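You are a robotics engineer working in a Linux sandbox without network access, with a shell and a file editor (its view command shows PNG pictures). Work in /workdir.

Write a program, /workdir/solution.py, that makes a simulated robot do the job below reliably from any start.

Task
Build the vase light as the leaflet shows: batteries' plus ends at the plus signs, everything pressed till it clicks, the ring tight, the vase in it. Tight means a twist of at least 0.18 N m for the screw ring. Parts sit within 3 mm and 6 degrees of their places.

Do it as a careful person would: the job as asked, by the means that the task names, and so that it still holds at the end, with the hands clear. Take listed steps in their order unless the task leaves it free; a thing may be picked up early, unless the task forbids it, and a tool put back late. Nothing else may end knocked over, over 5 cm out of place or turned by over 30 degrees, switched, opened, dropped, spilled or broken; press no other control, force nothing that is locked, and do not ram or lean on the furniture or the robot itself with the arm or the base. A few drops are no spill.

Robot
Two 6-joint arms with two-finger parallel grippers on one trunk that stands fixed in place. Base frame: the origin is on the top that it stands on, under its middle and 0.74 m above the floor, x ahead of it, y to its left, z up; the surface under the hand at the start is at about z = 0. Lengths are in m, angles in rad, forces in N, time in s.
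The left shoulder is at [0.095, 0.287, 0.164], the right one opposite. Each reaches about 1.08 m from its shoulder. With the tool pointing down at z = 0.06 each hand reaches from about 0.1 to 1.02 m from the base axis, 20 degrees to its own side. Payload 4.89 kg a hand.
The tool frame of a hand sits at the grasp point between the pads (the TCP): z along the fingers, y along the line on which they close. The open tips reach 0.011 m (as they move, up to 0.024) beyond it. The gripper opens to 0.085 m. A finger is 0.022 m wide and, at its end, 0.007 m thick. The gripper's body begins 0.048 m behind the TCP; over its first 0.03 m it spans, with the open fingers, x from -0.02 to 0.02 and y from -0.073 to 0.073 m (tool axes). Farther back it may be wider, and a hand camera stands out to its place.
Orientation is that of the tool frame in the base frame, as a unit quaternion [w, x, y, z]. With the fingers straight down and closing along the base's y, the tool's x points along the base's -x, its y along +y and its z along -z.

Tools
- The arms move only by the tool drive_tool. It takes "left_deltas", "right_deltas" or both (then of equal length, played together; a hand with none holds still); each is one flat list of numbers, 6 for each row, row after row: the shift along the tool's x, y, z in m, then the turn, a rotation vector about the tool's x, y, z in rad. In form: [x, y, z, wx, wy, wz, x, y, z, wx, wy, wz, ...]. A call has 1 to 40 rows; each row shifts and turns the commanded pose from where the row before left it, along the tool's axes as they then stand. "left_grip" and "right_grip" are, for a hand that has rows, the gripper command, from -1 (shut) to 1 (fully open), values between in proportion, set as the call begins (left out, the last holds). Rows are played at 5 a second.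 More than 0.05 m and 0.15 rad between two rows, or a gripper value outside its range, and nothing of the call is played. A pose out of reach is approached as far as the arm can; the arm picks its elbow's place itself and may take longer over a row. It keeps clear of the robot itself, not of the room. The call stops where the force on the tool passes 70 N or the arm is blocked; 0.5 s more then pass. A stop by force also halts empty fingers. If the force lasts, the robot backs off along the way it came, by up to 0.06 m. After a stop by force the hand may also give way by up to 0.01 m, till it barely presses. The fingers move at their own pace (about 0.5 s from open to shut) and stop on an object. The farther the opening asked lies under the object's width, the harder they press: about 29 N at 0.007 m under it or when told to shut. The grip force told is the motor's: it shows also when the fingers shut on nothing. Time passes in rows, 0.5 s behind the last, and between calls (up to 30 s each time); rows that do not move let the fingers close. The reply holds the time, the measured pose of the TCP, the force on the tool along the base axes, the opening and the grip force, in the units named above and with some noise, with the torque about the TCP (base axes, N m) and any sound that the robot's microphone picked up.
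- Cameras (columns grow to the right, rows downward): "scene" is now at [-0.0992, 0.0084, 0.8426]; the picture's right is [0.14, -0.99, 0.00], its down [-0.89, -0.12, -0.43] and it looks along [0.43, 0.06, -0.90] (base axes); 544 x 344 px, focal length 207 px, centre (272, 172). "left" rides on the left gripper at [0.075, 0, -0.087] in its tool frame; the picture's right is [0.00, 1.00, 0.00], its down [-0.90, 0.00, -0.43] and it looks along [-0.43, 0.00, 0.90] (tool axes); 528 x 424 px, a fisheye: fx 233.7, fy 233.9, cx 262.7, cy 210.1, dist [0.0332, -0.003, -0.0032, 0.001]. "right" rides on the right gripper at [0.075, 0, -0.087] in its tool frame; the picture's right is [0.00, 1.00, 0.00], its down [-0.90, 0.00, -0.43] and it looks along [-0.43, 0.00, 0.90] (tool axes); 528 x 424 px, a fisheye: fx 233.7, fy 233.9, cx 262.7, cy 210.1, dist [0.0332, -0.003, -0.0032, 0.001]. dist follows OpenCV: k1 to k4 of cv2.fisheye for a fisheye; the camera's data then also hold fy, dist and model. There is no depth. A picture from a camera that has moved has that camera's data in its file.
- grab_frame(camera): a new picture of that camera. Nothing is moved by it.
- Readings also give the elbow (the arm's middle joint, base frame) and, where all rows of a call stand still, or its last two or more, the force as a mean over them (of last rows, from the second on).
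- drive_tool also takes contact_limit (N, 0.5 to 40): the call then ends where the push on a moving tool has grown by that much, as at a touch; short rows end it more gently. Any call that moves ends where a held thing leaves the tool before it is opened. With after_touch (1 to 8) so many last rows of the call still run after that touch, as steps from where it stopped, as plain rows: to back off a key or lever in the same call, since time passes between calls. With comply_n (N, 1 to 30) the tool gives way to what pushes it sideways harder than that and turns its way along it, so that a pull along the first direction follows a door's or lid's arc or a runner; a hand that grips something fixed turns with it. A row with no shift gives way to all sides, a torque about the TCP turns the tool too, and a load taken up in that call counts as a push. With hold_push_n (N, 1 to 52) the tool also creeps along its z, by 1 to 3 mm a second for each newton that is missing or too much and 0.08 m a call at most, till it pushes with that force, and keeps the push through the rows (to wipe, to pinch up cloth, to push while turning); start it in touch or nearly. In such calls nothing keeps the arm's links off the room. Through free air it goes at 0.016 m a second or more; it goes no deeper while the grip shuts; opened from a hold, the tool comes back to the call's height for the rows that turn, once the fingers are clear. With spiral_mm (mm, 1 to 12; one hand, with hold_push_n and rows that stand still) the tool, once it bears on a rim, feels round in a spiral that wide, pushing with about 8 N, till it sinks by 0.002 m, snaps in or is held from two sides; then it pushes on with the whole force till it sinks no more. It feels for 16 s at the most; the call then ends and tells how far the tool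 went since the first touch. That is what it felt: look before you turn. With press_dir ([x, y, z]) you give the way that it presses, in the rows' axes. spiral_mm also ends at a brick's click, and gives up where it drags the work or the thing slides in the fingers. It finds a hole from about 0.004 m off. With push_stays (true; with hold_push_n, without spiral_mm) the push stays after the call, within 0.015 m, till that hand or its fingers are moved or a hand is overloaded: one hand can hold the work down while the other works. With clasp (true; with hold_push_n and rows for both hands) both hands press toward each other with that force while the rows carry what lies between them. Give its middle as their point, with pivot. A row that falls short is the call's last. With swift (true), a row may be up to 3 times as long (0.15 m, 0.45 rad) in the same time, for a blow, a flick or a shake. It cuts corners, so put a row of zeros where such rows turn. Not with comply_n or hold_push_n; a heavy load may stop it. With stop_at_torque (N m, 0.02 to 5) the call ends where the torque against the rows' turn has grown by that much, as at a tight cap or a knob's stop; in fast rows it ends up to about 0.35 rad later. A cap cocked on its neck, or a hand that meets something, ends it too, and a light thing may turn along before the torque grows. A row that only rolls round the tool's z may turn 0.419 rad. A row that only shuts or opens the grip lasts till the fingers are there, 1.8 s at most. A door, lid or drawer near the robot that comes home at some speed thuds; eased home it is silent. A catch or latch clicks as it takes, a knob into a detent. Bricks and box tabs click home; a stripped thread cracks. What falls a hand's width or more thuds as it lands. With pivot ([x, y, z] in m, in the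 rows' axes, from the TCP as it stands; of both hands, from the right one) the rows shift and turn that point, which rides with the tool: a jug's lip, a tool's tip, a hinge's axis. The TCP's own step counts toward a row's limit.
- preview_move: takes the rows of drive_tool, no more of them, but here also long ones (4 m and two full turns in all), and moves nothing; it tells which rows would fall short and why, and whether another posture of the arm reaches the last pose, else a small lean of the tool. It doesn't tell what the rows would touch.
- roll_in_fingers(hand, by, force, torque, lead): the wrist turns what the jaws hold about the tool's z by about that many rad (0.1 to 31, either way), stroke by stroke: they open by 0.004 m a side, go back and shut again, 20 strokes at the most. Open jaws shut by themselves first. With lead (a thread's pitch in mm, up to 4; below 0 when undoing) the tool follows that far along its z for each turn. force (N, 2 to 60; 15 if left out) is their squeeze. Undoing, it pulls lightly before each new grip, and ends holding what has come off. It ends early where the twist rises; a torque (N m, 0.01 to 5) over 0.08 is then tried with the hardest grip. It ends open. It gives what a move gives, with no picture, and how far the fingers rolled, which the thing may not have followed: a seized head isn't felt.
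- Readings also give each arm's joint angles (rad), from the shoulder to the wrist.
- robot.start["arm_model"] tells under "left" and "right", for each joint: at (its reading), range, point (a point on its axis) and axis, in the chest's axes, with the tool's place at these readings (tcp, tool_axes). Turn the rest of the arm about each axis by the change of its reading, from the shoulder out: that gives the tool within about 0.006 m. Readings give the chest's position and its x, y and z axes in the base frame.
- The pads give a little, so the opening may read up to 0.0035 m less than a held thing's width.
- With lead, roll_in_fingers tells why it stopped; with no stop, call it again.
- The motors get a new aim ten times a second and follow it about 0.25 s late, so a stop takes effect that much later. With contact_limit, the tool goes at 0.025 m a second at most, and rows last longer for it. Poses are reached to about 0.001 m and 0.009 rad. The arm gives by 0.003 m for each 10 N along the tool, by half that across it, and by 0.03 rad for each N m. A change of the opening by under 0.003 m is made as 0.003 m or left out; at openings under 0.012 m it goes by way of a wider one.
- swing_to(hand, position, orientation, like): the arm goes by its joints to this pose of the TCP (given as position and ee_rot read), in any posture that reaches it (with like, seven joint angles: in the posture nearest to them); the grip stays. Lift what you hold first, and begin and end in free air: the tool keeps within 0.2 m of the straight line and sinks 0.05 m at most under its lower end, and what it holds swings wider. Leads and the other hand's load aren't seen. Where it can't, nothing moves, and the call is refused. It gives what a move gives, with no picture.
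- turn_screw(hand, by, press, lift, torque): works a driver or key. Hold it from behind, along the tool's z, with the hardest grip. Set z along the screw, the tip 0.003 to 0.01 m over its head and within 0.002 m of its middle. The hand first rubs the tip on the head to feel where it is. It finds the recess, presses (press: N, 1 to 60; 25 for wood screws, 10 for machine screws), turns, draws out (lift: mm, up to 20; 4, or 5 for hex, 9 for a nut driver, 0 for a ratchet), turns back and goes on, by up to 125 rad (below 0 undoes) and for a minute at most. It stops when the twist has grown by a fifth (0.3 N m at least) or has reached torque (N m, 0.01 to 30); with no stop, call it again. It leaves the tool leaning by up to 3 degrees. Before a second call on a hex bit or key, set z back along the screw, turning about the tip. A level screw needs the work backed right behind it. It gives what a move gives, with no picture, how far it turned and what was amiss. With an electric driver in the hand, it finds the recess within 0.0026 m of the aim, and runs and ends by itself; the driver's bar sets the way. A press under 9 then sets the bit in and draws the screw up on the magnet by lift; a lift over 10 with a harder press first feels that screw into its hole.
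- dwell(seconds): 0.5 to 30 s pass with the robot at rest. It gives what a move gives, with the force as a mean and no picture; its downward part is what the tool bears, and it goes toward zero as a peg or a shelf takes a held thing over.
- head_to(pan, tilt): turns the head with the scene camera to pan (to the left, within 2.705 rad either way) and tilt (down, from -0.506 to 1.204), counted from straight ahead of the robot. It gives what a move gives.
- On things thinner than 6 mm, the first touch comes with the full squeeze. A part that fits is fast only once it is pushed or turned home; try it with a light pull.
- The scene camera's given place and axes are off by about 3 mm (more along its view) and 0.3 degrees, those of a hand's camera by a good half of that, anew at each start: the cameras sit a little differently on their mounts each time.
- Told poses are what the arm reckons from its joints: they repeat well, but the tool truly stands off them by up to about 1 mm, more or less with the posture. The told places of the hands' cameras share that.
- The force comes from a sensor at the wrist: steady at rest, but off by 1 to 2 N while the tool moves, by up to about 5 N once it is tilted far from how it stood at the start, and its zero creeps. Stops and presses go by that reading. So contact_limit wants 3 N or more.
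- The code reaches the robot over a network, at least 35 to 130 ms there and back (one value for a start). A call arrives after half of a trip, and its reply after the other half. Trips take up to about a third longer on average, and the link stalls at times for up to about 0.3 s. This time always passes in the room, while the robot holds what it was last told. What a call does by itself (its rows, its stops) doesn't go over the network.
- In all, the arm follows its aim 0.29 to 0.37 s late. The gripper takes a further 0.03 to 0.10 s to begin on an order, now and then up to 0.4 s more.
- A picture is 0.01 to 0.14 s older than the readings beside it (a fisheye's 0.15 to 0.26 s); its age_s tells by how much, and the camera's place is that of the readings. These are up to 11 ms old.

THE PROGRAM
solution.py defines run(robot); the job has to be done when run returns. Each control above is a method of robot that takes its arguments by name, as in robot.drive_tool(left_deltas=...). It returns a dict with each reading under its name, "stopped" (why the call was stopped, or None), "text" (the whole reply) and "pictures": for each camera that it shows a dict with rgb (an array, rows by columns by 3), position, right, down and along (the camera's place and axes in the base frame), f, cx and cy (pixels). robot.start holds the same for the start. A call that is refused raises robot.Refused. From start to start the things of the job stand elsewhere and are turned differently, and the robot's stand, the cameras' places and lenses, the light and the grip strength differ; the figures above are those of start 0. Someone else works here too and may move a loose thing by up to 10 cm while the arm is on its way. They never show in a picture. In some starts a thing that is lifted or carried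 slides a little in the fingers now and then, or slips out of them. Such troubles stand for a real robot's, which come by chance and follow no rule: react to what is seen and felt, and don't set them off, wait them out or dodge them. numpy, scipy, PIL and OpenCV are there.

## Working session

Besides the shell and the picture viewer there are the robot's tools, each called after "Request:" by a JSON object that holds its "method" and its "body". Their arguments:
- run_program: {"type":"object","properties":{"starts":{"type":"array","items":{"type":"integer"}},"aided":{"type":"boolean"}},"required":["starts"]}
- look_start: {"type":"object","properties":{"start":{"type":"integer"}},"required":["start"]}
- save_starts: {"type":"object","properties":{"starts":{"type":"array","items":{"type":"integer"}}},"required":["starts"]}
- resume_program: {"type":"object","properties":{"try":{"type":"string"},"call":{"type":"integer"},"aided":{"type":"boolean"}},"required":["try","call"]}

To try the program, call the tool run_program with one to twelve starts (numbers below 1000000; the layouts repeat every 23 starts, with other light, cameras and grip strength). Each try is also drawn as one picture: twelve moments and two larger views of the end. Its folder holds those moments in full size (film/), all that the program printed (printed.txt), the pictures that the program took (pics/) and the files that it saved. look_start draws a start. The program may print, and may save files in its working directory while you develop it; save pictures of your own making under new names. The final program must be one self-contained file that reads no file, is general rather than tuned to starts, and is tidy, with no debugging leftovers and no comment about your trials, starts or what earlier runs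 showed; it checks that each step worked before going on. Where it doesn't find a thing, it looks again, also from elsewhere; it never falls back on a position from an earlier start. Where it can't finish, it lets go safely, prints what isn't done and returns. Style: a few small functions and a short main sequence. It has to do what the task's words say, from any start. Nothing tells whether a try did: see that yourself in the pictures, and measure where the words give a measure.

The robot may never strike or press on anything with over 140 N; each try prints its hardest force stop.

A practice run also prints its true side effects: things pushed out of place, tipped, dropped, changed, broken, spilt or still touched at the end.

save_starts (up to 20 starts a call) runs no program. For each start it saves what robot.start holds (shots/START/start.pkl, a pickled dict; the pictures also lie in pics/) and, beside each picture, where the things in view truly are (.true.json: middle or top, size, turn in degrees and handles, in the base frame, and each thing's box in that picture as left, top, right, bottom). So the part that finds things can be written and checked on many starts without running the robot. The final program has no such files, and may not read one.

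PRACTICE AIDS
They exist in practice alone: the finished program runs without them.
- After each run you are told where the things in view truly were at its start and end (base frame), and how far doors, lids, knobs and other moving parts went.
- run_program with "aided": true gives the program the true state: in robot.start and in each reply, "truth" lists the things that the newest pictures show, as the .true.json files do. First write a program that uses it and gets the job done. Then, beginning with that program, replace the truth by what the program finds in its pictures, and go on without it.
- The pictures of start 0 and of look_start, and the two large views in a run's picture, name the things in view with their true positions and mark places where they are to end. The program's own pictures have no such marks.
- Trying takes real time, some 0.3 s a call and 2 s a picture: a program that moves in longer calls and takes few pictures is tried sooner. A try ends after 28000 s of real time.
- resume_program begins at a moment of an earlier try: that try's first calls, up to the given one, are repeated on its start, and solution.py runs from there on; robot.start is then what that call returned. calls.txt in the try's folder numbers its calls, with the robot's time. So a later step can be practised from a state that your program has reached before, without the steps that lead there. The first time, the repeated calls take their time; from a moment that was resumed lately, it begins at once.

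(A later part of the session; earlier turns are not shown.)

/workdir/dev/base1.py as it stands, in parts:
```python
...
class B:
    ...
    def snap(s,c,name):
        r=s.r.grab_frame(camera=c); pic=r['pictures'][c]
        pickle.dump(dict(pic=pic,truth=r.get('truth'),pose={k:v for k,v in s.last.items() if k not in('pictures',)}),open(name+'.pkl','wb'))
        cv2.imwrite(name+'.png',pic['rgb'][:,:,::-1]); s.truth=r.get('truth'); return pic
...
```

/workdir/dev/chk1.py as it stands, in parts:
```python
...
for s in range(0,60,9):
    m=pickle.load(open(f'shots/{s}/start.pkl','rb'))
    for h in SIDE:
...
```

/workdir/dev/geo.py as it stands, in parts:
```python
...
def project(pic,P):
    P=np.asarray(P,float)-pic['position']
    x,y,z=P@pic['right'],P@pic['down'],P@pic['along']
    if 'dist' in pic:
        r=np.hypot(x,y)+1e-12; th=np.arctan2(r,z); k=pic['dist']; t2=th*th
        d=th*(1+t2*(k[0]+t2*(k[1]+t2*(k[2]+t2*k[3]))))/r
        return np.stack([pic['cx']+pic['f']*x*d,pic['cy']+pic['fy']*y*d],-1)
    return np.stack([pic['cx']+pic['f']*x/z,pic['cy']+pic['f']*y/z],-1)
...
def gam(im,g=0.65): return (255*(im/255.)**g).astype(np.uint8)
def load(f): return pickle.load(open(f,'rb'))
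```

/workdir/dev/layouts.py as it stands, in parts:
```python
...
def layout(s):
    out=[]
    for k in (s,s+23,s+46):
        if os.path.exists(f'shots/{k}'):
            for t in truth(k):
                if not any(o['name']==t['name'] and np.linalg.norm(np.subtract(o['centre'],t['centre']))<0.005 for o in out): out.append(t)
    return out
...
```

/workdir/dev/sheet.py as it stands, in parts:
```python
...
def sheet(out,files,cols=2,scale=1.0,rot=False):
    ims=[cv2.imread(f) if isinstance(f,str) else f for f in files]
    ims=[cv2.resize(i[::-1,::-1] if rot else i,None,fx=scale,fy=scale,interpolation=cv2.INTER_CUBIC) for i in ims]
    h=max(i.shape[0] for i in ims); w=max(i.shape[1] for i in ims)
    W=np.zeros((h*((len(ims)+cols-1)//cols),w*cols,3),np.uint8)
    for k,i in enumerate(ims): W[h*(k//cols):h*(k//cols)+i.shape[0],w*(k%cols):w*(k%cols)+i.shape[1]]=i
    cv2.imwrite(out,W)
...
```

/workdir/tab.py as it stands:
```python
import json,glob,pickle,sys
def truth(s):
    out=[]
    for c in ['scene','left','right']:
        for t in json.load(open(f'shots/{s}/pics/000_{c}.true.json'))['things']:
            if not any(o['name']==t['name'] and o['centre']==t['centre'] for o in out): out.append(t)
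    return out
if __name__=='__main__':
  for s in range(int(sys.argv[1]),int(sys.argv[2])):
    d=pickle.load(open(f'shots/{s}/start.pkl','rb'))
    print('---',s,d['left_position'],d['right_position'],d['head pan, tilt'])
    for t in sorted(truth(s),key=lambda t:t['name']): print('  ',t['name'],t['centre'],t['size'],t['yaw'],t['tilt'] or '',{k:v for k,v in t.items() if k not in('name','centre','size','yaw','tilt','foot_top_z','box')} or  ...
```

View /workdir/pics/a.png

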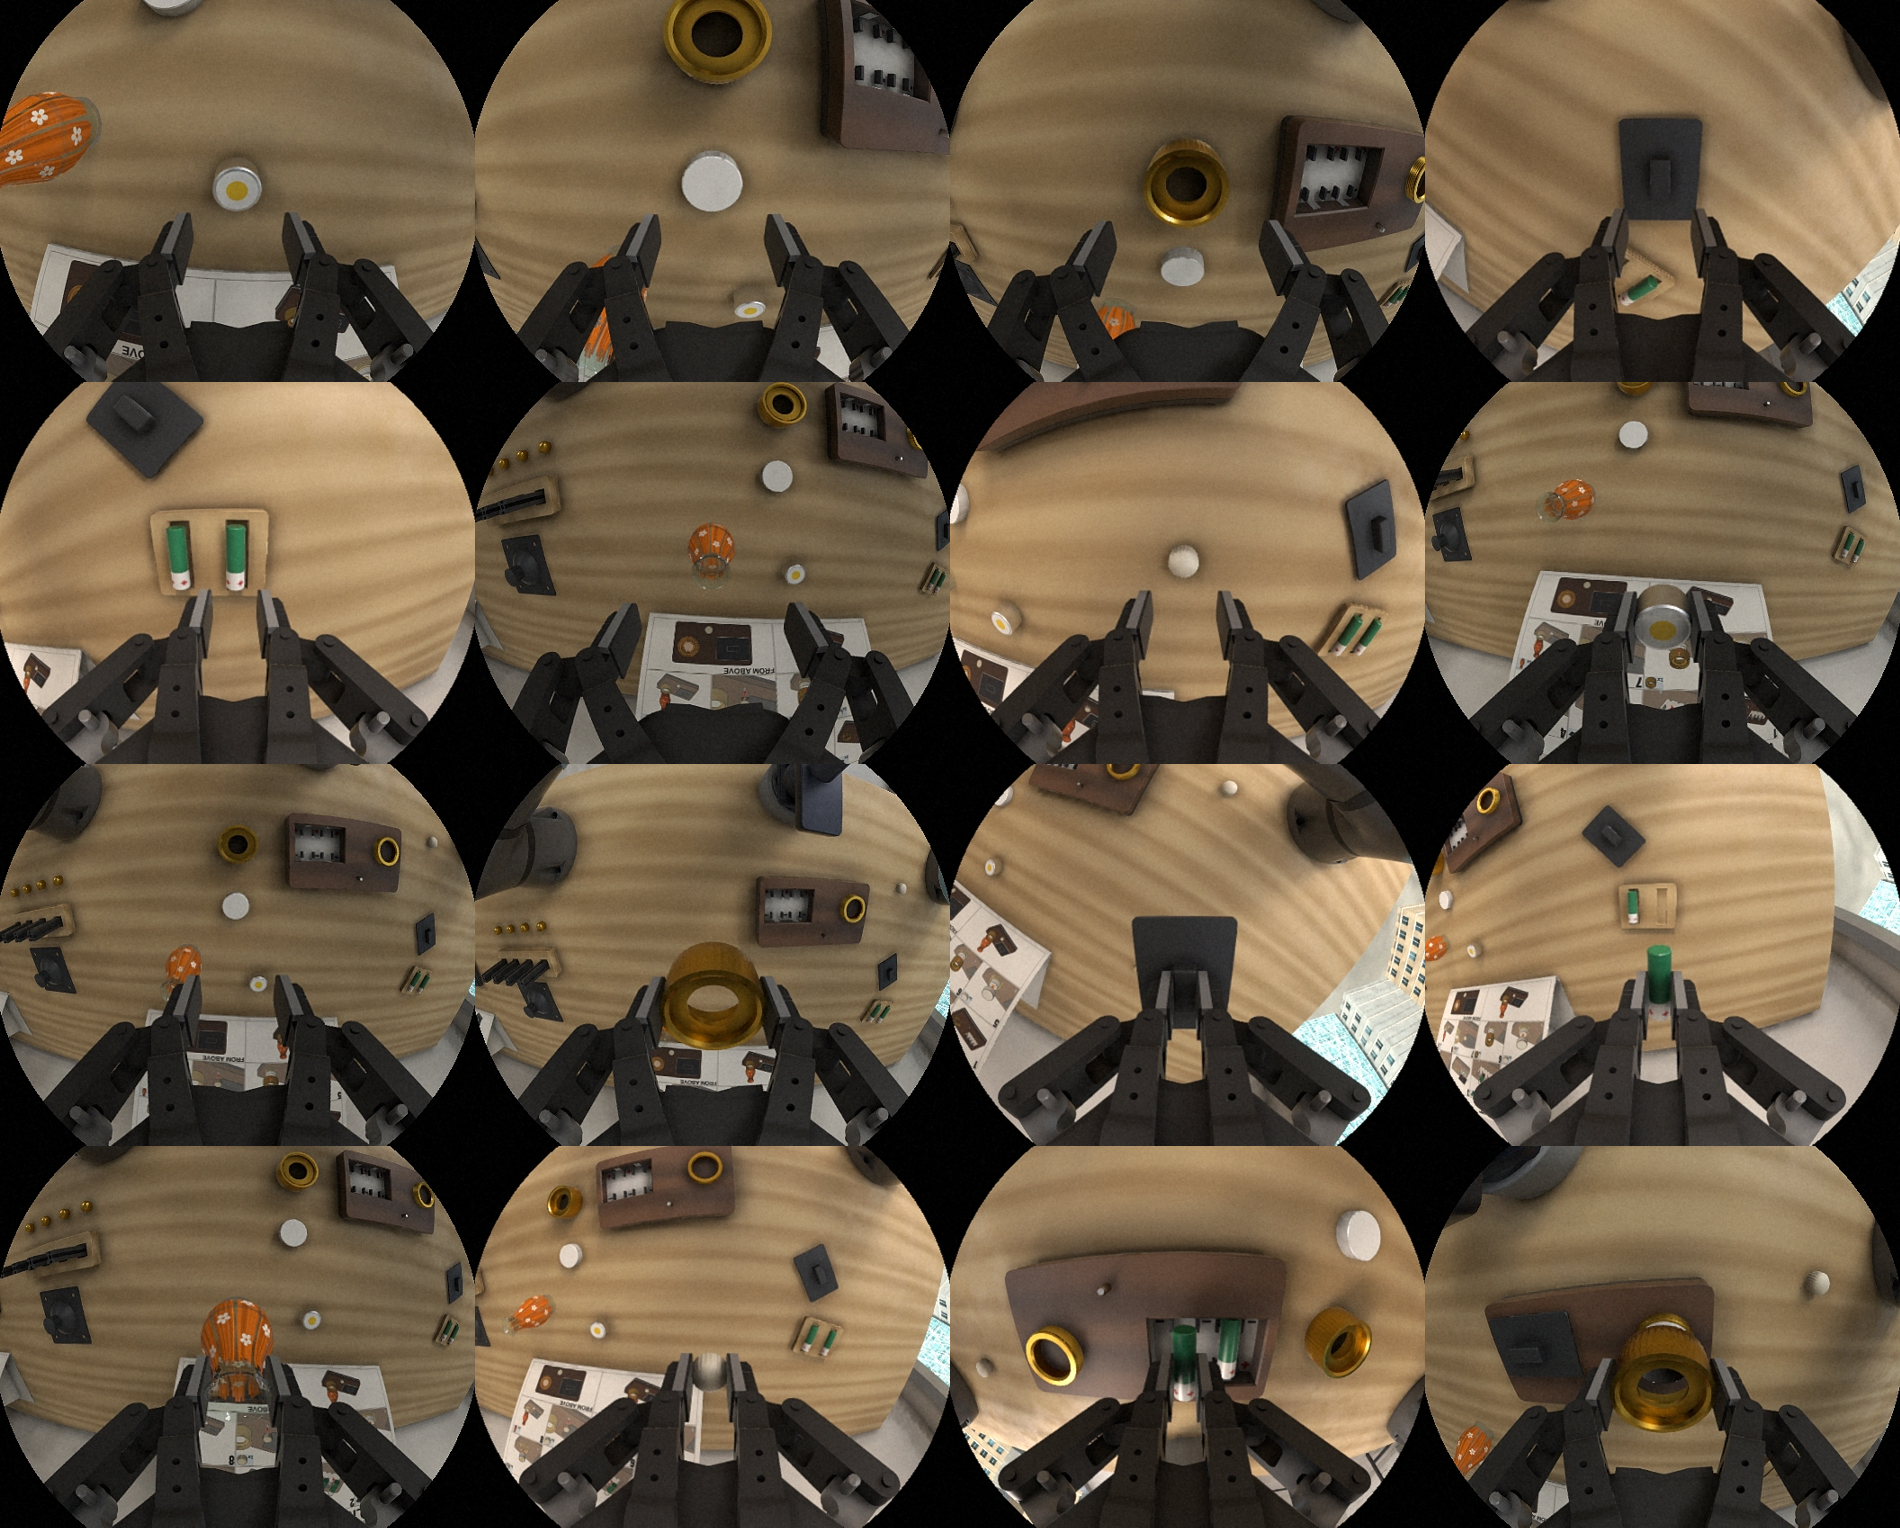

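```bash
cd /workdir; cat > dev/t.py <<'E'
import sys; sys.path.insert(0,'dev'); sys.path.insert(0,'.')
from geo import *; from sheet import sheet; from layouts import layout
ims=[]
for s in (0,1,3,6,9,12,15,18,21,25,31,40):
    d=load(f'shots/{s}/start.pkl'); pic=d['pictures']['scene']; im=cv2.resize(gam(pic['rgb'],.8),None,fx=3,fy=3,interpolation=cv2.INTER_CUBIC)
    t=[t for t in layout(s%23) if t['name']=='leaflet']
    if not t: continue
    t=t[0]; a=np.radians(t['yaw']); u=np.array([np.cos(a),np.sin(a),0]); v=np.array([-np.sin(a),np.cos(a),0]); c=np.array([*t['centre'][:2],0])
    f=c-v*0.0965; top=f+v*0.135+[0,0,.265]
    q=project(pic,[f-.21*u,f+.21*u,top+.21*u,top-.21*u])*3+1
    cv2.polylines(im,[q.round().astype(np.int32)],True,(255,0,0)); m=q.mean(0).astype(int)
    im=cv2.copyMakeBorder(im,250,250,250,250,0)[m[1]+50:m[1]+450,m[0]:m[0]+500].copy(); cv2.putText(im,str(s),(5,25),0,1,(255,255,0),2); ims.append(im[:,:,::-1])
sheet('pics/a.png',ims,4)
for s in range(23):
    T=layout(s); t=[t for t in T if t['name']=='leaflet']
    if not t: print(s,'no leaflet'); continue
    t=t[0]; a=np.radians(t['yaw']); R=np.array([[np.cos(a),np.sin(a)],[-np.sin(a),np.cos(a)]])
    print(s,t['centre'][:2],t['yaw'],' '.join(f"{o['name'].split()[-1][:4]}({(R@np.subtract(o['centre'],t['centre'])[:2])[0]:.2f},{(R@np.subtract(o['centre'],t['centre'])[:2])[1]+.0965:.2f})" for o in sorted(T,key=lambda t:t['name']) if o['name'].split()[-1] in('holder','cover','cap','knob','puck','vase','ring','plinth')))
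E
python3 dev/t.py
```

```text
0 [0.608, -0.11] -94.0 cove(-0.39,-0.22) hold(-0.42,-0.10) cap(0.04,-0.23) knob(-0.33,-0.41) puck(-0.01,-0.10) vase(0.11,-0.14) ring(0.04,-0.32) plin(-0.13,-0.33)
1 [0.505, 0.012] -37.0 cove(-0.22,-0.38) cap(0.07,-0.16) knob(-0.27,-0.08) puck(0.00,-0.12) vase(0.22,-0.25) hold(0.49,-0.31) ring(0.11,-0.43) plin(-0.11,-0.21)
2 [0.559, -0.285] -78.0 cove(-0.46,-0.04) hold(-0.54,-0.14) cap(-0.01,-0.31) puck(-0.03,-0.13) vase(-0.21,-0.07) ring(0.03,-0.16) plin(-0.29,-0.23)
3 [0.484, -0.04] -146.0 cove(-0.15,-0.42) hold(-0.39,-0.33) cap(-0.04,-0.10) knob(-0.27,-0.44) puck(-0.02,-0.24) vase(0.11,-0.22) ring(0.24,-0.21) plin(-0.25,-0.24)
4 [0.634, -0.122] -99.0 cove(-0.48,-0.42) hold(-0.28,-0.37) cap(0.08,-0.11) knob(-0.47,-0.29) puck(-0.11,-0.35) vase(0.26,-0.11) ring(0.10,-0.48) plin(0.03,-0.29)
5 [0.612, 0.182] -77.0 cove(-0.50,-0.17) hold(-0.39,-0.01) cap(-0.01,-0.20) knob(-0.38,-0.16) puck(-0.14,-0.38) vase(0.19,-0.36) ring(0.05,-0.41) plin(-0.19,-0.15)
6 no leaflet
7 [0.506, 0.034] -128.0 cove(-0.25,-0.07) hold(-0.44,-0.13) cap(-0.06,-0.06) knob(-0.30,-0.26) puck(0.13,-0.09) vase(0.30,-0.16) ring(0.22,-0.23) plin(-0.15,-0.30)
8 [0.624, -0.115] -98.0 cove(-0.23,-0.34) hold(-0.31,-0.24) cap(0.17,-0.21) knob(-0.40,-0.32) puck(0.19,-0.38) vase(0.33,-0.18) ring(0.14,-0.46) plin(-0.01,-0.34)
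9 [0.503, -0.032] -140.0 cove(-0.26,-0.54) hold(-0.39,-0.29) cap(0.07,-0.20) knob(-0.29,-0.26) puck(0.09,-0.37) vase(0.21,-0.27) ring(0.18,-0.43) plin(-0.15,-0.30)
10 [0.525, -0.01] -132.0 cove(-0.48,-0.22) hold(-0.34,-0.11) cap(-0.06,-0.40) knob(-0.23,-0.41) puck(0.23,-0.36) vase(0.05,-0.18) ring(0.08,-0.42) plin(-0.15,-0.21)
11 [0.605, -0.226] -91.0 cove(-0.49,-0.32) hold(-0.43,-0.16) cap(-0.15,-0.16) knob(-0.29,-0.05) puck(-0.04,-0.10) vase(0.09,-0.15) ring(0.26,-0.26) plin(-0.12,-0.33)
12 [0.538, -0.012] -38.0 cove(-0.27,-0.16) cap(0.09,-0.43) knob(-0.26,-0.31) puck(0.07,-0.14) vase(0.13,-0.28) ring(0.21,-0.34) plin(-0.08,-0.30)
13 [0.522, 0.027] -121.0 cove(-0.38,-0.34) hold(-0.37,-0.04) cap(0.01,-0.32) knob(-0.49,-0.12) puck(-0.04,-0.29) vase(0.13,-0.15) ring(0.11,-0.36) plin(-0.18,-0.21)
14 [0.483, 0.002] -140.0 cove(-0.08,-0.35) hold(-0.38,-0.08) cap(0.13,-0.18) knob(-0.42,-0.33) puck(0.26,-0.15) vase(0.24,-0.25) ring(0.03,-0.33) plin(-0.03,-0.15)
15 [0.482, 0.012] -139.0 cove(-0.40,-0.21) hold(-0.27,-0.20) cap(0.26,-0.25) knob(-0.41,-0.45) puck(0.15,-0.08) vase(0.05,-0.07) ring(0.05,-0.32) plin(-0.11,-0.24)
16 [0.516, 0.007] -127.0 cove(-0.48,-0.29) hold(-0.46,-0.16) cap(-0.21,-0.32) knob(-0.17,-0.13) puck(0.15,-0.29) vase(0.21,-0.19) ring(0.13,-0.47) plin(-0.03,-0.19)
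17 [0.521, 0.032] -117.0 cove(-0.52,-0.16) hold(-0.46,-0.03) cap(-0.06,-0.23) knob(-0.60,-0.06) puck(0.17,-0.26) vase(0.07,-0.19) ring(0.03,-0.30) plin(-0.25,-0.28)
18 [0.455, -0.018] -138.0 cove(-0.28,-0.12) hold(-0.47,-0.21) cap(-0.04,-0.11) knob(-0.41,-0.11) puck(0.11,-0.19) vase(0.19,-0.12) ring(0.16,-0.35) plin(-0.10,-0.31)
19 [0.623, -0.159] -88.0 cove(-0.53,-0.24) hold(-0.41,-0.05) cap(-0.06,-0.29) knob(-0.44,-0.34) puck(-0.02,-0.21) vase(0.11,-0.11) ring(0.17,-0.26) plin(-0.25,-0.31)
20 [0.451, 0.004] -128.0 cove(-0.34,-0.19) hold(-0.40,-0.05) cap(-0.00,-0.08) knob(-0.20,-0.03) puck(0.18,-0.32) vase(-0.01,-0.17) ring(-0.03,-0.32) plin(-0.17,-0.20)
21 no leaflet
22 [0.611, -0.244] -91.0 cove(-0.53,-0.35) hold(-0.46,-0.14) cap(0.13,-0.18) knob(-0.40,-0.22) puck(-0.10,-0.42) vase(-0.04,-0.17) ring(0.10,-0.28) plin(-0.21,-0.32)
```

View /workdir/pics/a.png

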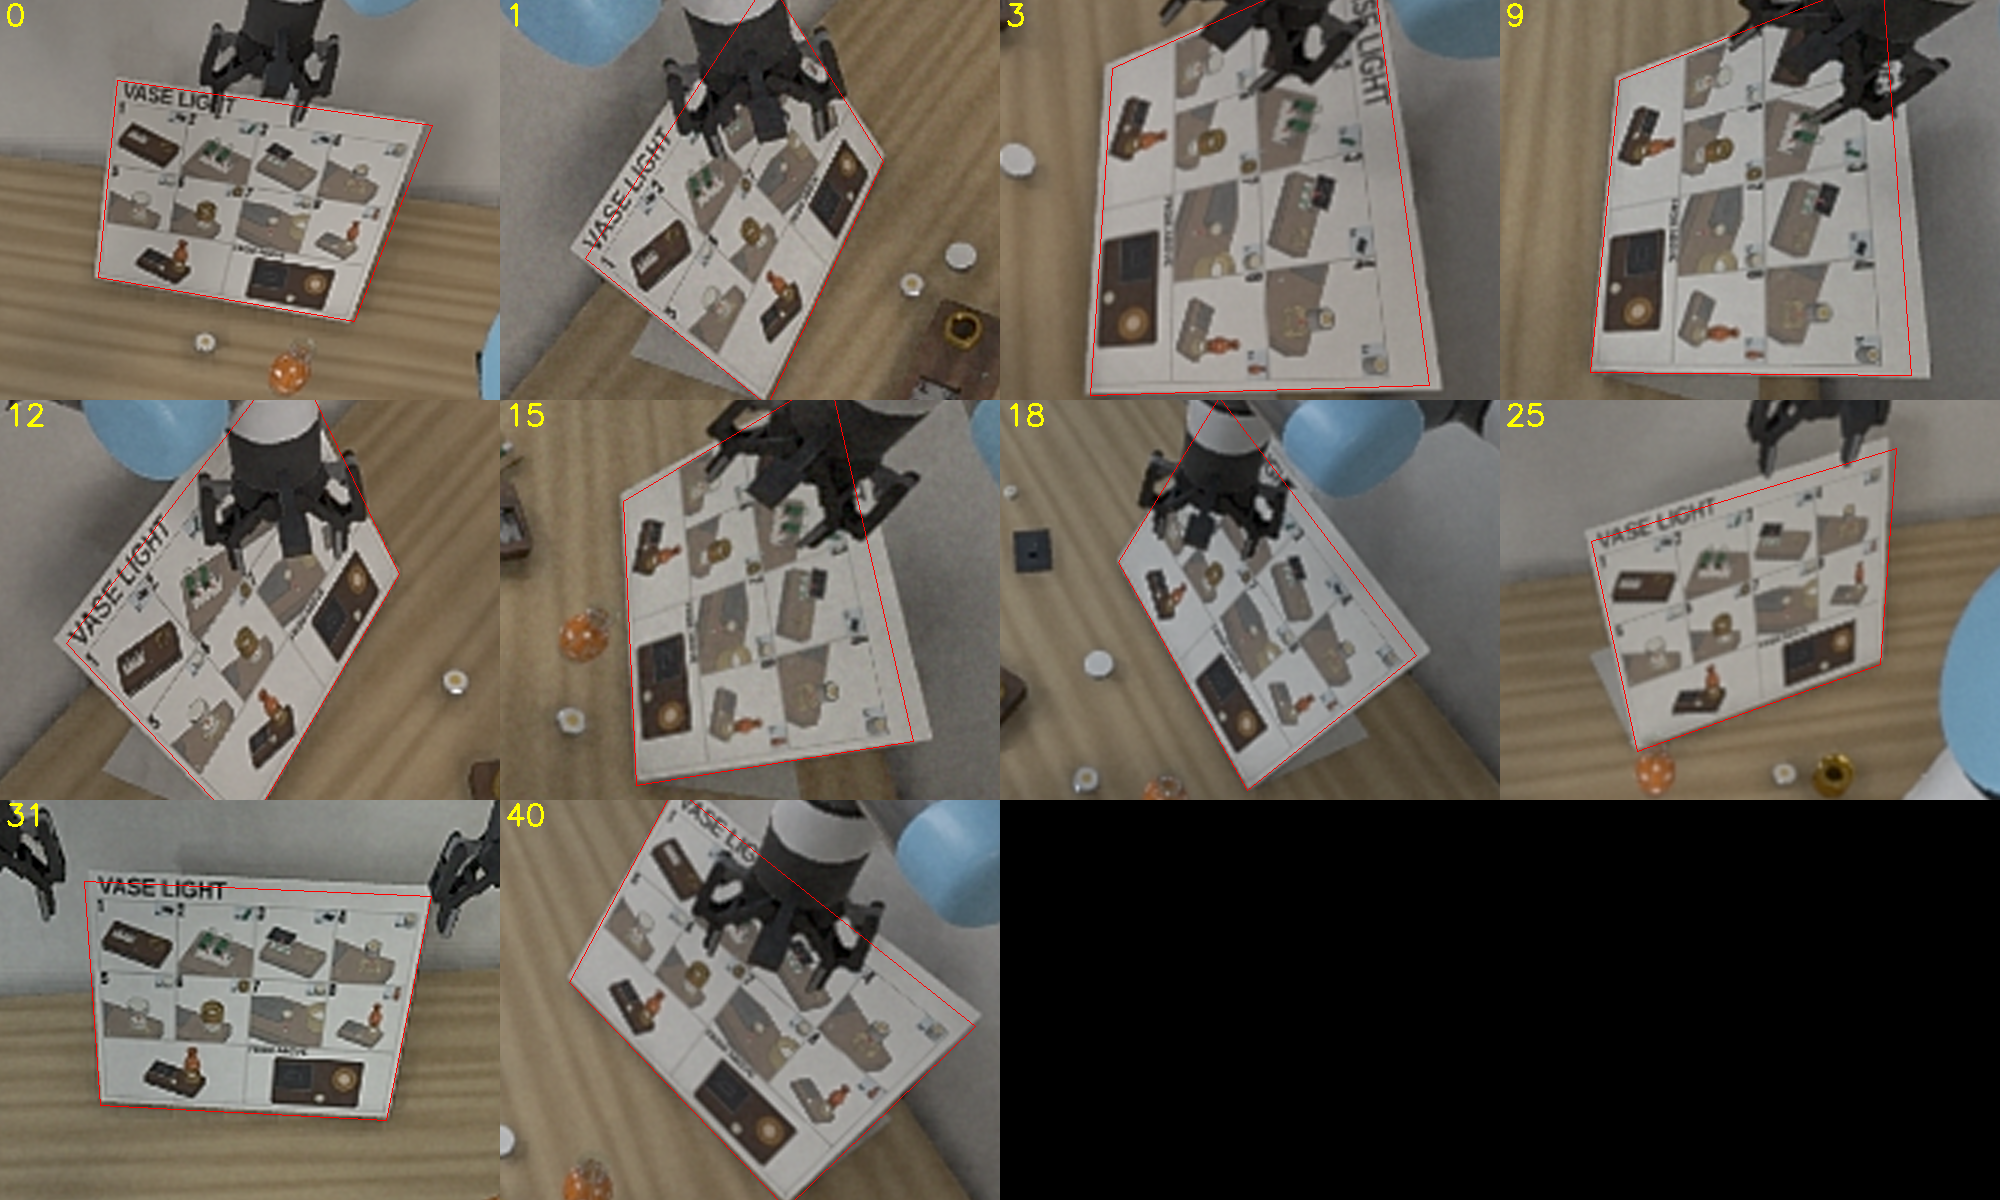

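```bash
mkdir -p /workdir/src; cd /workdir; cat > src/a_head.py <<'E'
"""Builds the vase light: batteries, cover, lamp puck, diffuser cap, screw ring, knob and vase.

Lengths are in m, angles in rad, forces in N. A pose is a 4 x 4 matrix in the base frame; a
thing's own frame lies under its middle, with x along its length.
"""
from dataclasses import dataclass, replace

import cv2
import numpy as np
from numpy.linalg import inv, norm
from scipy.ndimage import map_coordinates
from scipy.optimize import least_squares
from scipy.sparse.csgraph import dijkstra
from scipy.spatial.distance import cdist
from scipy.spatial.transform import Rotation


class Trouble(Exception):
    """A step did not work."""


# ---------------------------------------------------------------------------- poses

UP = np.array([0.0, 0.0, 1.0])
TOOL_DOWN = np.diag([-1.0, 1.0, -1.0, 1.0])


def frame(position, rotation):
    result = np.zeros(rotation.shape[:-2] + (4, 4))
    result[..., :3, :3], result[..., :3, 3], result[..., 3, 3] = rotation, position, 1.0
    return result


def pose(x=0.0, y=0.0, z=0.0, yaw=0.0, pitch=0.0):
    return frame([x, y, z], Rotation.from_euler("ZY", [yaw, pitch]).as_matrix())


def transformed(by, points):
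    return points @ np.swapaxes(by[..., :3, :3], -1, -2) + by[..., None, :3, 3]


def step_between(a, b):
    """The shift and the rotation vector that lead from pose a to pose b, along a's axes."""
    change = inv(a) @ b
    return np.concatenate([change[..., :3, 3], Rotation.from_matrix(change[..., :3, :3]).as_rotvec()], -1)


def stepped(a, step):
    return a @ frame(step[..., :3], Rotation.from_rotvec(step[..., 3:]).as_matrix())


def line(a, b, spacing=0.04):
    """Poses along the straight way from a to b, without a."""
    step = step_between(a, b)
    count = int(max(norm(step[:3]) / spacing, norm(step[3:]) / 0.14)) + 1
    return stepped(a, np.outer(np.arange(1, count + 1) / count, step))


def apart(a, b):
    return norm(a[:2, 3] - b[:2, 3])

E
cat > src/b_kit.py <<'E'

# ---------------------------------------------------------------------------- the kit

@dataclass(frozen=True)
class Part:
    name: str
    size: tuple             # length, width, height
    corner: float           # radius of the outline's corners
    grip_height: float = 0  # of the TCP over the part's foot
    grip_width: float = 0
    opening: float = 0      # of the jaws as they come down around it
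    seat: tuple = ()        # x, y, z, yaw of its place, in the plinth's frame
    clicks: bool = False

    @property
    def kind(self):
        return self.name.split()[-1]

    @property
    def is_round(self):
        return self.size[0] == self.size[1]


COLLAR, SHAFT, BAY = (0.062, 0.012), (0.012, -0.036), (-0.052, 0.012)
PLINTH = Part("plinth", (0.2, 0.11, 0.030), 0.008)
BATTERY = Part("first battery", (0.05, 0.014, 0.014), 0.0, 0.028, 0.014, 0.028, (-0.068, 0.012, 0.012, np.pi / 2), True)
SECOND_BATTERY = replace(BATTERY, name="second battery", seat=(-0.036, 0.012, 0.012, np.pi / 2))
COVER = Part("battery cover", (0.086, 0.061, 0.019), 0.004, 0.032, 0.014, 0.035, (*BAY, 0.027, 0), True)
PUCK = Part("lamp puck", (0.032, 0.032, 0.023), 0.016, 0.037, 0.032, 0.05, (*COLLAR, 0.030, 0), True)
CAP = Part("diffuser cap", (0.041, 0.041, 0.015), 0.0205, 0.026, 0.041, 0.058, (*COLLAR, 0.042, 0))
RING = Part("screw ring", (0.056, 0.056, 0.032), 0.028, 0.028, 0.056, 0.074, (*COLLAR, 0.040, 0))
KNOB = Part("dimmer knob", (0.022, 0.022, 0.017), 0.011, 0.027, 0.021, 0.04, (*SHAFT, 0.030, 0), True)
VASE = Part("vase", (0.056, 0.056, 0.115), 0.028, 0.11, 0.034, 0.06, (*COLLAR, 0.060, 0))
STEPS = [BATTERY, SECOND_BATTERY, COVER, PUCK, CAP, RING, KNOB, VASE]

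E
cat > src/c_body.py <<'E'

# ---------------------------------------------------------------------------- the robot's shape

SIDE = {"left": 1, "right": -1}
UPPER_ARM, FOREARM, WRIST_STEP, WRIST_ASIDE, HAND_LENGTH = 0.425, 0.392, 0.1, 0.134, 0.242
# Joints are counted as: heading, lift, elbow, and the hand's pitch, tilt and roll.
JOINT_LOW = np.array([-2.9, -1.5, 0.3, -1.0, -1.0, -2.9])
JOINT_HIGH = np.array([2.9, 1.8, 2.82, 1.0, 1.0, 2.9])
JOINT_COST = np.array([1.0, 0.8, 0.6, 0.5, 0.5, 0.3])
COLUMN, TRUNK, HAND = slice(0, 3), slice(0, 13), slice(24, None)  # groups of an arm's spheres


def shoulder_of(hand):
    return np.array([0.06, 0.42 * SIDE[hand], 0.164])


def joints_at(hand, tools):
    """The joints, elbow up, that reach these poses of the TCP; NaN where there are none."""
    wrist = tools[..., :3, 3] - HAND_LENGTH * tools[..., :3, 2] - shoulder_of(hand)
    with np.errstate(invalid="ignore"):
        out = np.sqrt(wrist[..., 0] ** 2 + wrist[..., 1] ** 2 - WRIST_ASIDE ** 2)
        heading = np.angle((wrist[..., 0] + 1j * wrist[..., 1]) * (np.nan_to_num(out) + 1j * SIDE[hand] * WRIST_ASIDE))
        turned = Rotation.from_euler("z", -heading) * Rotation.from_matrix((tools @ TOOL_DOWN)[..., :3, :3])
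        pitch, tilt, roll = turned.as_euler("YXZ").T
        ahead, above = out - WRIST_STEP * np.cos(pitch), wrist[..., 2] + WRIST_STEP * np.sin(pitch)
        elbow = np.arccos((ahead ** 2 + above ** 2 - UPPER_ARM ** 2 - FOREARM ** 2) / (2 * UPPER_ARM * FOREARM))
    lift = np.arctan2(ahead, above) - np.arctan2(FOREARM * np.sin(elbow), UPPER_ARM + FOREARM * np.cos(elbow))
    return np.stack([heading, lift, elbow, pitch, tilt, roll], -1)


def hand_spheres(opening, load):
    """Rows of x, y, z and radius that cover the gripper, its camera and its load, in the tool's frame."""
    spheres = [(0, 0, z, 0.042) for z in (-0.26, -0.22, -0.18, -0.14, -0.1)]
    spheres += [(0.075, 0, -0.1, 0.028), (0.04, 0, -0.115, 0.025), (-0.04, 0, -0.125, 0.025)]
    for side in (-1, 1):
        pad = side * opening / 2
        spheres += [(0, side * 0.052, -0.064, 0.022), (0, pad + side * 0.016, -0.035, 0.018),
                    (0, pad + side * 0.004, -0.008, 0.013), (0, pad + side * 0.002, 0.012, 0.012)]
    if load:
        radius = max(load.size[:2]) / 2
        spheres += [(0, 0, load.grip_height - share * load.size[2], radius) for share in (0.3, 0.6)]
    return np.array(spheres)


def arm_shape(hand, joints, opening=0.085, load=None):
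    """For each row of joints: the TCP's pose, and spheres that cover the whole arm."""
    heading, lift, elbow, pitch = (joints[:, i, None] for i in range(4))
    ahead = np.hstack([np.cos(heading), np.sin(heading), 0 * heading])
    inward = SIDE[hand] * np.cross(ahead, UP)
    shoulder = shoulder_of(hand) + 0 * ahead
    bend = shoulder + UPPER_ARM * (ahead * np.sin(lift) + UP * np.cos(lift))
    wrist = bend + FOREARM * (ahead * np.sin(lift + elbow) + UP * np.cos(lift + elbow))
    knee = wrist + WRIST_ASIDE * inward
    flange = knee + WRIST_STEP * (ahead * np.cos(pitch) - UP * np.sin(pitch))
    axes = (Rotation.from_euler("z", joints[:, 0]) * Rotation.from_euler("YXZ", joints[:, 3:])).as_matrix() @ TOOL_DOWN[:3, :3]
    tools = frame(flange + HAND_LENGTH * axes[..., 2], axes)
    links = [(shoulder - 0.13 * UP, shoulder, 0.064, 3),
             (shoulder + 0.05 * inward, shoulder + 0.158 * inward, 0.06, 3),
             (shoulder + 0.138 * inward, bend + 0.138 * inward, 0.054, 7),
             (bend + 0.027 * inward, bend + 0.147 * inward, 0.058, 3),
             (bend, wrist, 0.043, 8),
             (wrist - 0.03 * inward, knee, 0.042, 4),
             (knee, flange, 0.042, 3)]
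    covers = hand_spheres(opening, load)
    centres = [np.linspace(a, b, count, axis=1) for a, b, _, count in links] + [transformed(tools, covers[:, :3])]
    radii = np.concatenate([[radius] * count for *_, radius, count in links] + [covers[:, 3]])
    return tools, np.dstack([np.hstack(centres), np.tile(radii, (len(joints), 1))])


def gap_to_spheres(spheres, others):
    """For each set of spheres, the smallest gap to the others (one set for all, or one for each)."""
    a, b = spheres[..., :3], others[..., :3]
    squared = (a * a).sum(-1)[..., None] + (b * b).sum(-1)[..., None, :] - 2 * a @ np.swapaxes(b, -1, -2)
    return (np.sqrt(np.abs(squared)) - spheres[..., 3, None] - others[..., None, :, 3]).min((-1, -2))


def gap_to_blocks(spheres, blocks):
    """The same for blocks, each given by the pose of its foot, its size and its corner radius."""
    gap = np.full(len(spheres), np.inf)
    for foot, size, corner in blocks:
        half = np.array(size) / 2
        outside = np.abs(transformed(inv(foot), spheres[..., :3]) - half * UP) - half + [corner, corner, 0]
        sideways = norm(np.maximum(outside[..., :2], 0), axis=-1) - corner
        distance = np.hypot(np.maximum(sideways, 0), np.maximum(outside[..., 2], 0))
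        gap = np.minimum(gap, (distance - spheres[..., 3]).min(-1))
    return gap


CAMERA_POST = [(pose(), (0.095, 0.095, 0.09), 0.047),
               (pose(-0.025, 0, 0.085), (0.2, 0.056, 0.018), 0.0),
               (pose(0, 0, 0.1, pitch=-0.24), (0.05, 0.04, 0.28), 0.02),
               (pose(-0.07, 0, 0.35, pitch=-0.1), (0.07, 0.05, 0.6), 0.025)]

E
cat > dev/feas.py <<'E'
import sys; sys.path.insert(0,'dev'); sys.path.insert(0,'.')
exec(''.join(open(f'src/{n}.py').read() for n in('a_head','b_kit','c_body')))
from layouts import layout
def clear(hand,tools,opening,load,blocks):
    q=joints_at(hand,tools); ok=((q>=JOINT_LOW)&(q<=JOINT_HIGH)).all(1); q=np.nan_to_num(q)
    _,S=arm_shape(hand,q,opening,load); o='left' if hand=='right' else 'right'; _,O=arm_shape(o,np.zeros((1,6)))
    g=np.minimum.reduce([gap_to_spheres(S[:,HAND],S[:,TRUNK])-.025,gap_to_spheres(S[:,3:],O[0,COLUMN])-.02,gap_to_blocks(S[:,3:],blocks)])
    return np.where(ok,g,-1)
def best(hand,part,place,spins,lean,blocks,opening):
    T=np.array([place@pose(z=part.grip_height,yaw=a,pitch=lean)@TOOL_DOWN@pose(z=-b) for a in spins for b in(0,.04,.08,.12,.15)])
    return clear(hand,T,opening,None,blocks).reshape(len(spins),-1).min(1)
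for s in range(23):
    T=layout(s); P={}
    for t in T:
        k=t['name'].split()[-1]; yaw=np.radians(t['yaw'])
        if k=='battery': P[SECOND_BATTERY if BATTERY in P else BATTERY]=pose(*t['centre'][:2],.008,yaw+np.pi/2)
        else:
            for p in STEPS+[PLINTH]:
                if p.kind==k: P[p]=pose(*t['centre'][:2],0,yaw)
    fixed=list(CAMERA_POST)
    for t in T:
        if t['name']=='leaflet': fixed.append((pose(*t['centre'][:2],0,np.radians(t['yaw']+90))@pose(-.0965,pitch=.52)@pose(.06),(.12,.42,.31),0))
    row=[]
    for part in STEPS:
        if part not in P: continue
        spins=np.arange(24)*np.pi/12 if part.is_round else [0,np.pi]
        bl=fixed+[(P[o],o.size,o.corner) for o in P if o!=part and (o==PLINTH or STEPS.index(o)>STEPS.index(part))]
        txt=''
        for h in SIDE:
            a=best(h,part,P[part],spins,0,bl,part.opening); b=best(h,part,P[PLINTH]@pose(*part.seat),spins,0,[x for x in bl if x[1]!=PLINTH.size],part.grip_width+.01)
            both=(np.minimum(a,b).max() if part.kind=='battery' else min(a.max(),b.max()))>.002
            l=max(best(h,part,P[part],spins,le,bl,part.opening).max() for le in(-.5,-.25,.25,.5))
            txt+=h[0].upper() if both else ('' if 0 else '('+('p' if a.max()>.002 else 'l' if l>.002 else '')+('s' if b.max()>.002 else '')+')')
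            if part==RING: txt+=str((b>.002).sum())
        row.append(part.kind[:3]+':'+txt+('' if 'L' in txt or 'R' in txt else '!!'))
    print(s,*row)
E
time python3 dev/feas.py
```

```text
0 bat:LR bat:LR cov:LR puc:LR cap:LR rin:L22R23 kno:(ls)R vas:LR
1 bat:L(ls) bat:L(ps) cov:L(s) puc:LR cap:LR rin:(ls)22(ls)23!! kno:LR vas:(ls)R
2 bat:LR bat:LR cov:LR puc:LR cap:(ls)(ls)!! rin:L22R22 vas:LR
3 bat:L() bat:L() cov:L(l) puc:L(p) cap:L(p) rin:L22(p)0 kno:L() vas:L(p)
4 bat:LR bat:LR cov:(s)(s)!! puc:LR cap:LR rin:L23R22 kno:LR vas:LR
5 bat:L(s) bat:L(s) cov:L(s) puc:(ls)R cap:LR rin:L22R22 kno:L(ls) vas:LR
6 bat:L(s) bat:(p)(s)!! cov:(l)(s)!! puc:(p)R cap:(l)(ls)!! rin:(p)0R17 kno:(p)(s)!! vas:(p)R
7 bat:(p)()!! bat:(p)()!! cov:(p)()!! puc:LR cap:LR rin:L22R23 kno:L(ls) vas:L(p)
8 bat:LR bat:LR cov:LR puc:L(ls) cap:LR rin:L23R22 kno:(ls)R vas:(ls)R
9 bat:L(s) bat:L(s) cov:L(s) puc:(ls)(p)!! cap:L(p) rin:(ls)22(p)0!! kno:L(l) vas:L(p)
10 bat:L(s) bat:L(s) cov:L(s) puc:L(ls) cap:(ls)R rin:(ls)22R22 kno:L(ls) vas:L(p)
11 bat:LR bat:LR cov:(ls)R puc:LR cap:LR rin:(ls)22(ls)22!! kno:LR vas:LR
12 bat:L(p) bat:L(p) cov:LR puc:LR cap:(ls)R rin:(s)22R22 kno:LR vas:(ls)R
13 bat:L() bat:L(s) cov:L(s) puc:LR cap:(ls)R rin:L22R22 kno:L(s) vas:LR
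14 bat:L(s) bat:L(s) cov:(s)R puc:LR cap:LR rin:(ls)22R22 kno:L(s) vas:LR
15 bat:L(s) bat:L(ls) cov:L(s) puc:LR cap:LR rin:(ls)21R22 kno:L(s) vas:LR
16 bat:L(s) bat:L(s) cov:L(s) puc:LR cap:L(ls) rin:(ls)22R23 kno:LR vas:LR
17 bat:L() bat:L() cov:L() puc:LR cap:LR rin:L22R22 kno:L(s) vas:L(p)
18 bat:L(s) bat:L(s) cov:L(ls) puc:LR cap:LR rin:(ls)21R22 kno:(p)(ls)!! vas:LR
19 bat:LR bat:LR cov:(ls)R puc:LR cap:LR rin:L22(ls)22 kno:(ls)R vas:LR
20 bat:L(s) bat:L(s) cov:L(ls) puc:L(ls) cap:LR rin:(ls)22R22 kno:L(ls) vas:LR
21 bat:L() bat:L() cov:L() puc:(ls)(p)!! cap:L(p) rin:(ls)22(p)0!! kno:L() vas:L(p)
22 bat:LR bat:LR cov:(ls)R puc:LR cap:LR rin:L16(ls)17 kno:LR vas:LR
real	0m12.093s
user	0m11.548s
sys	0m0.375s
```

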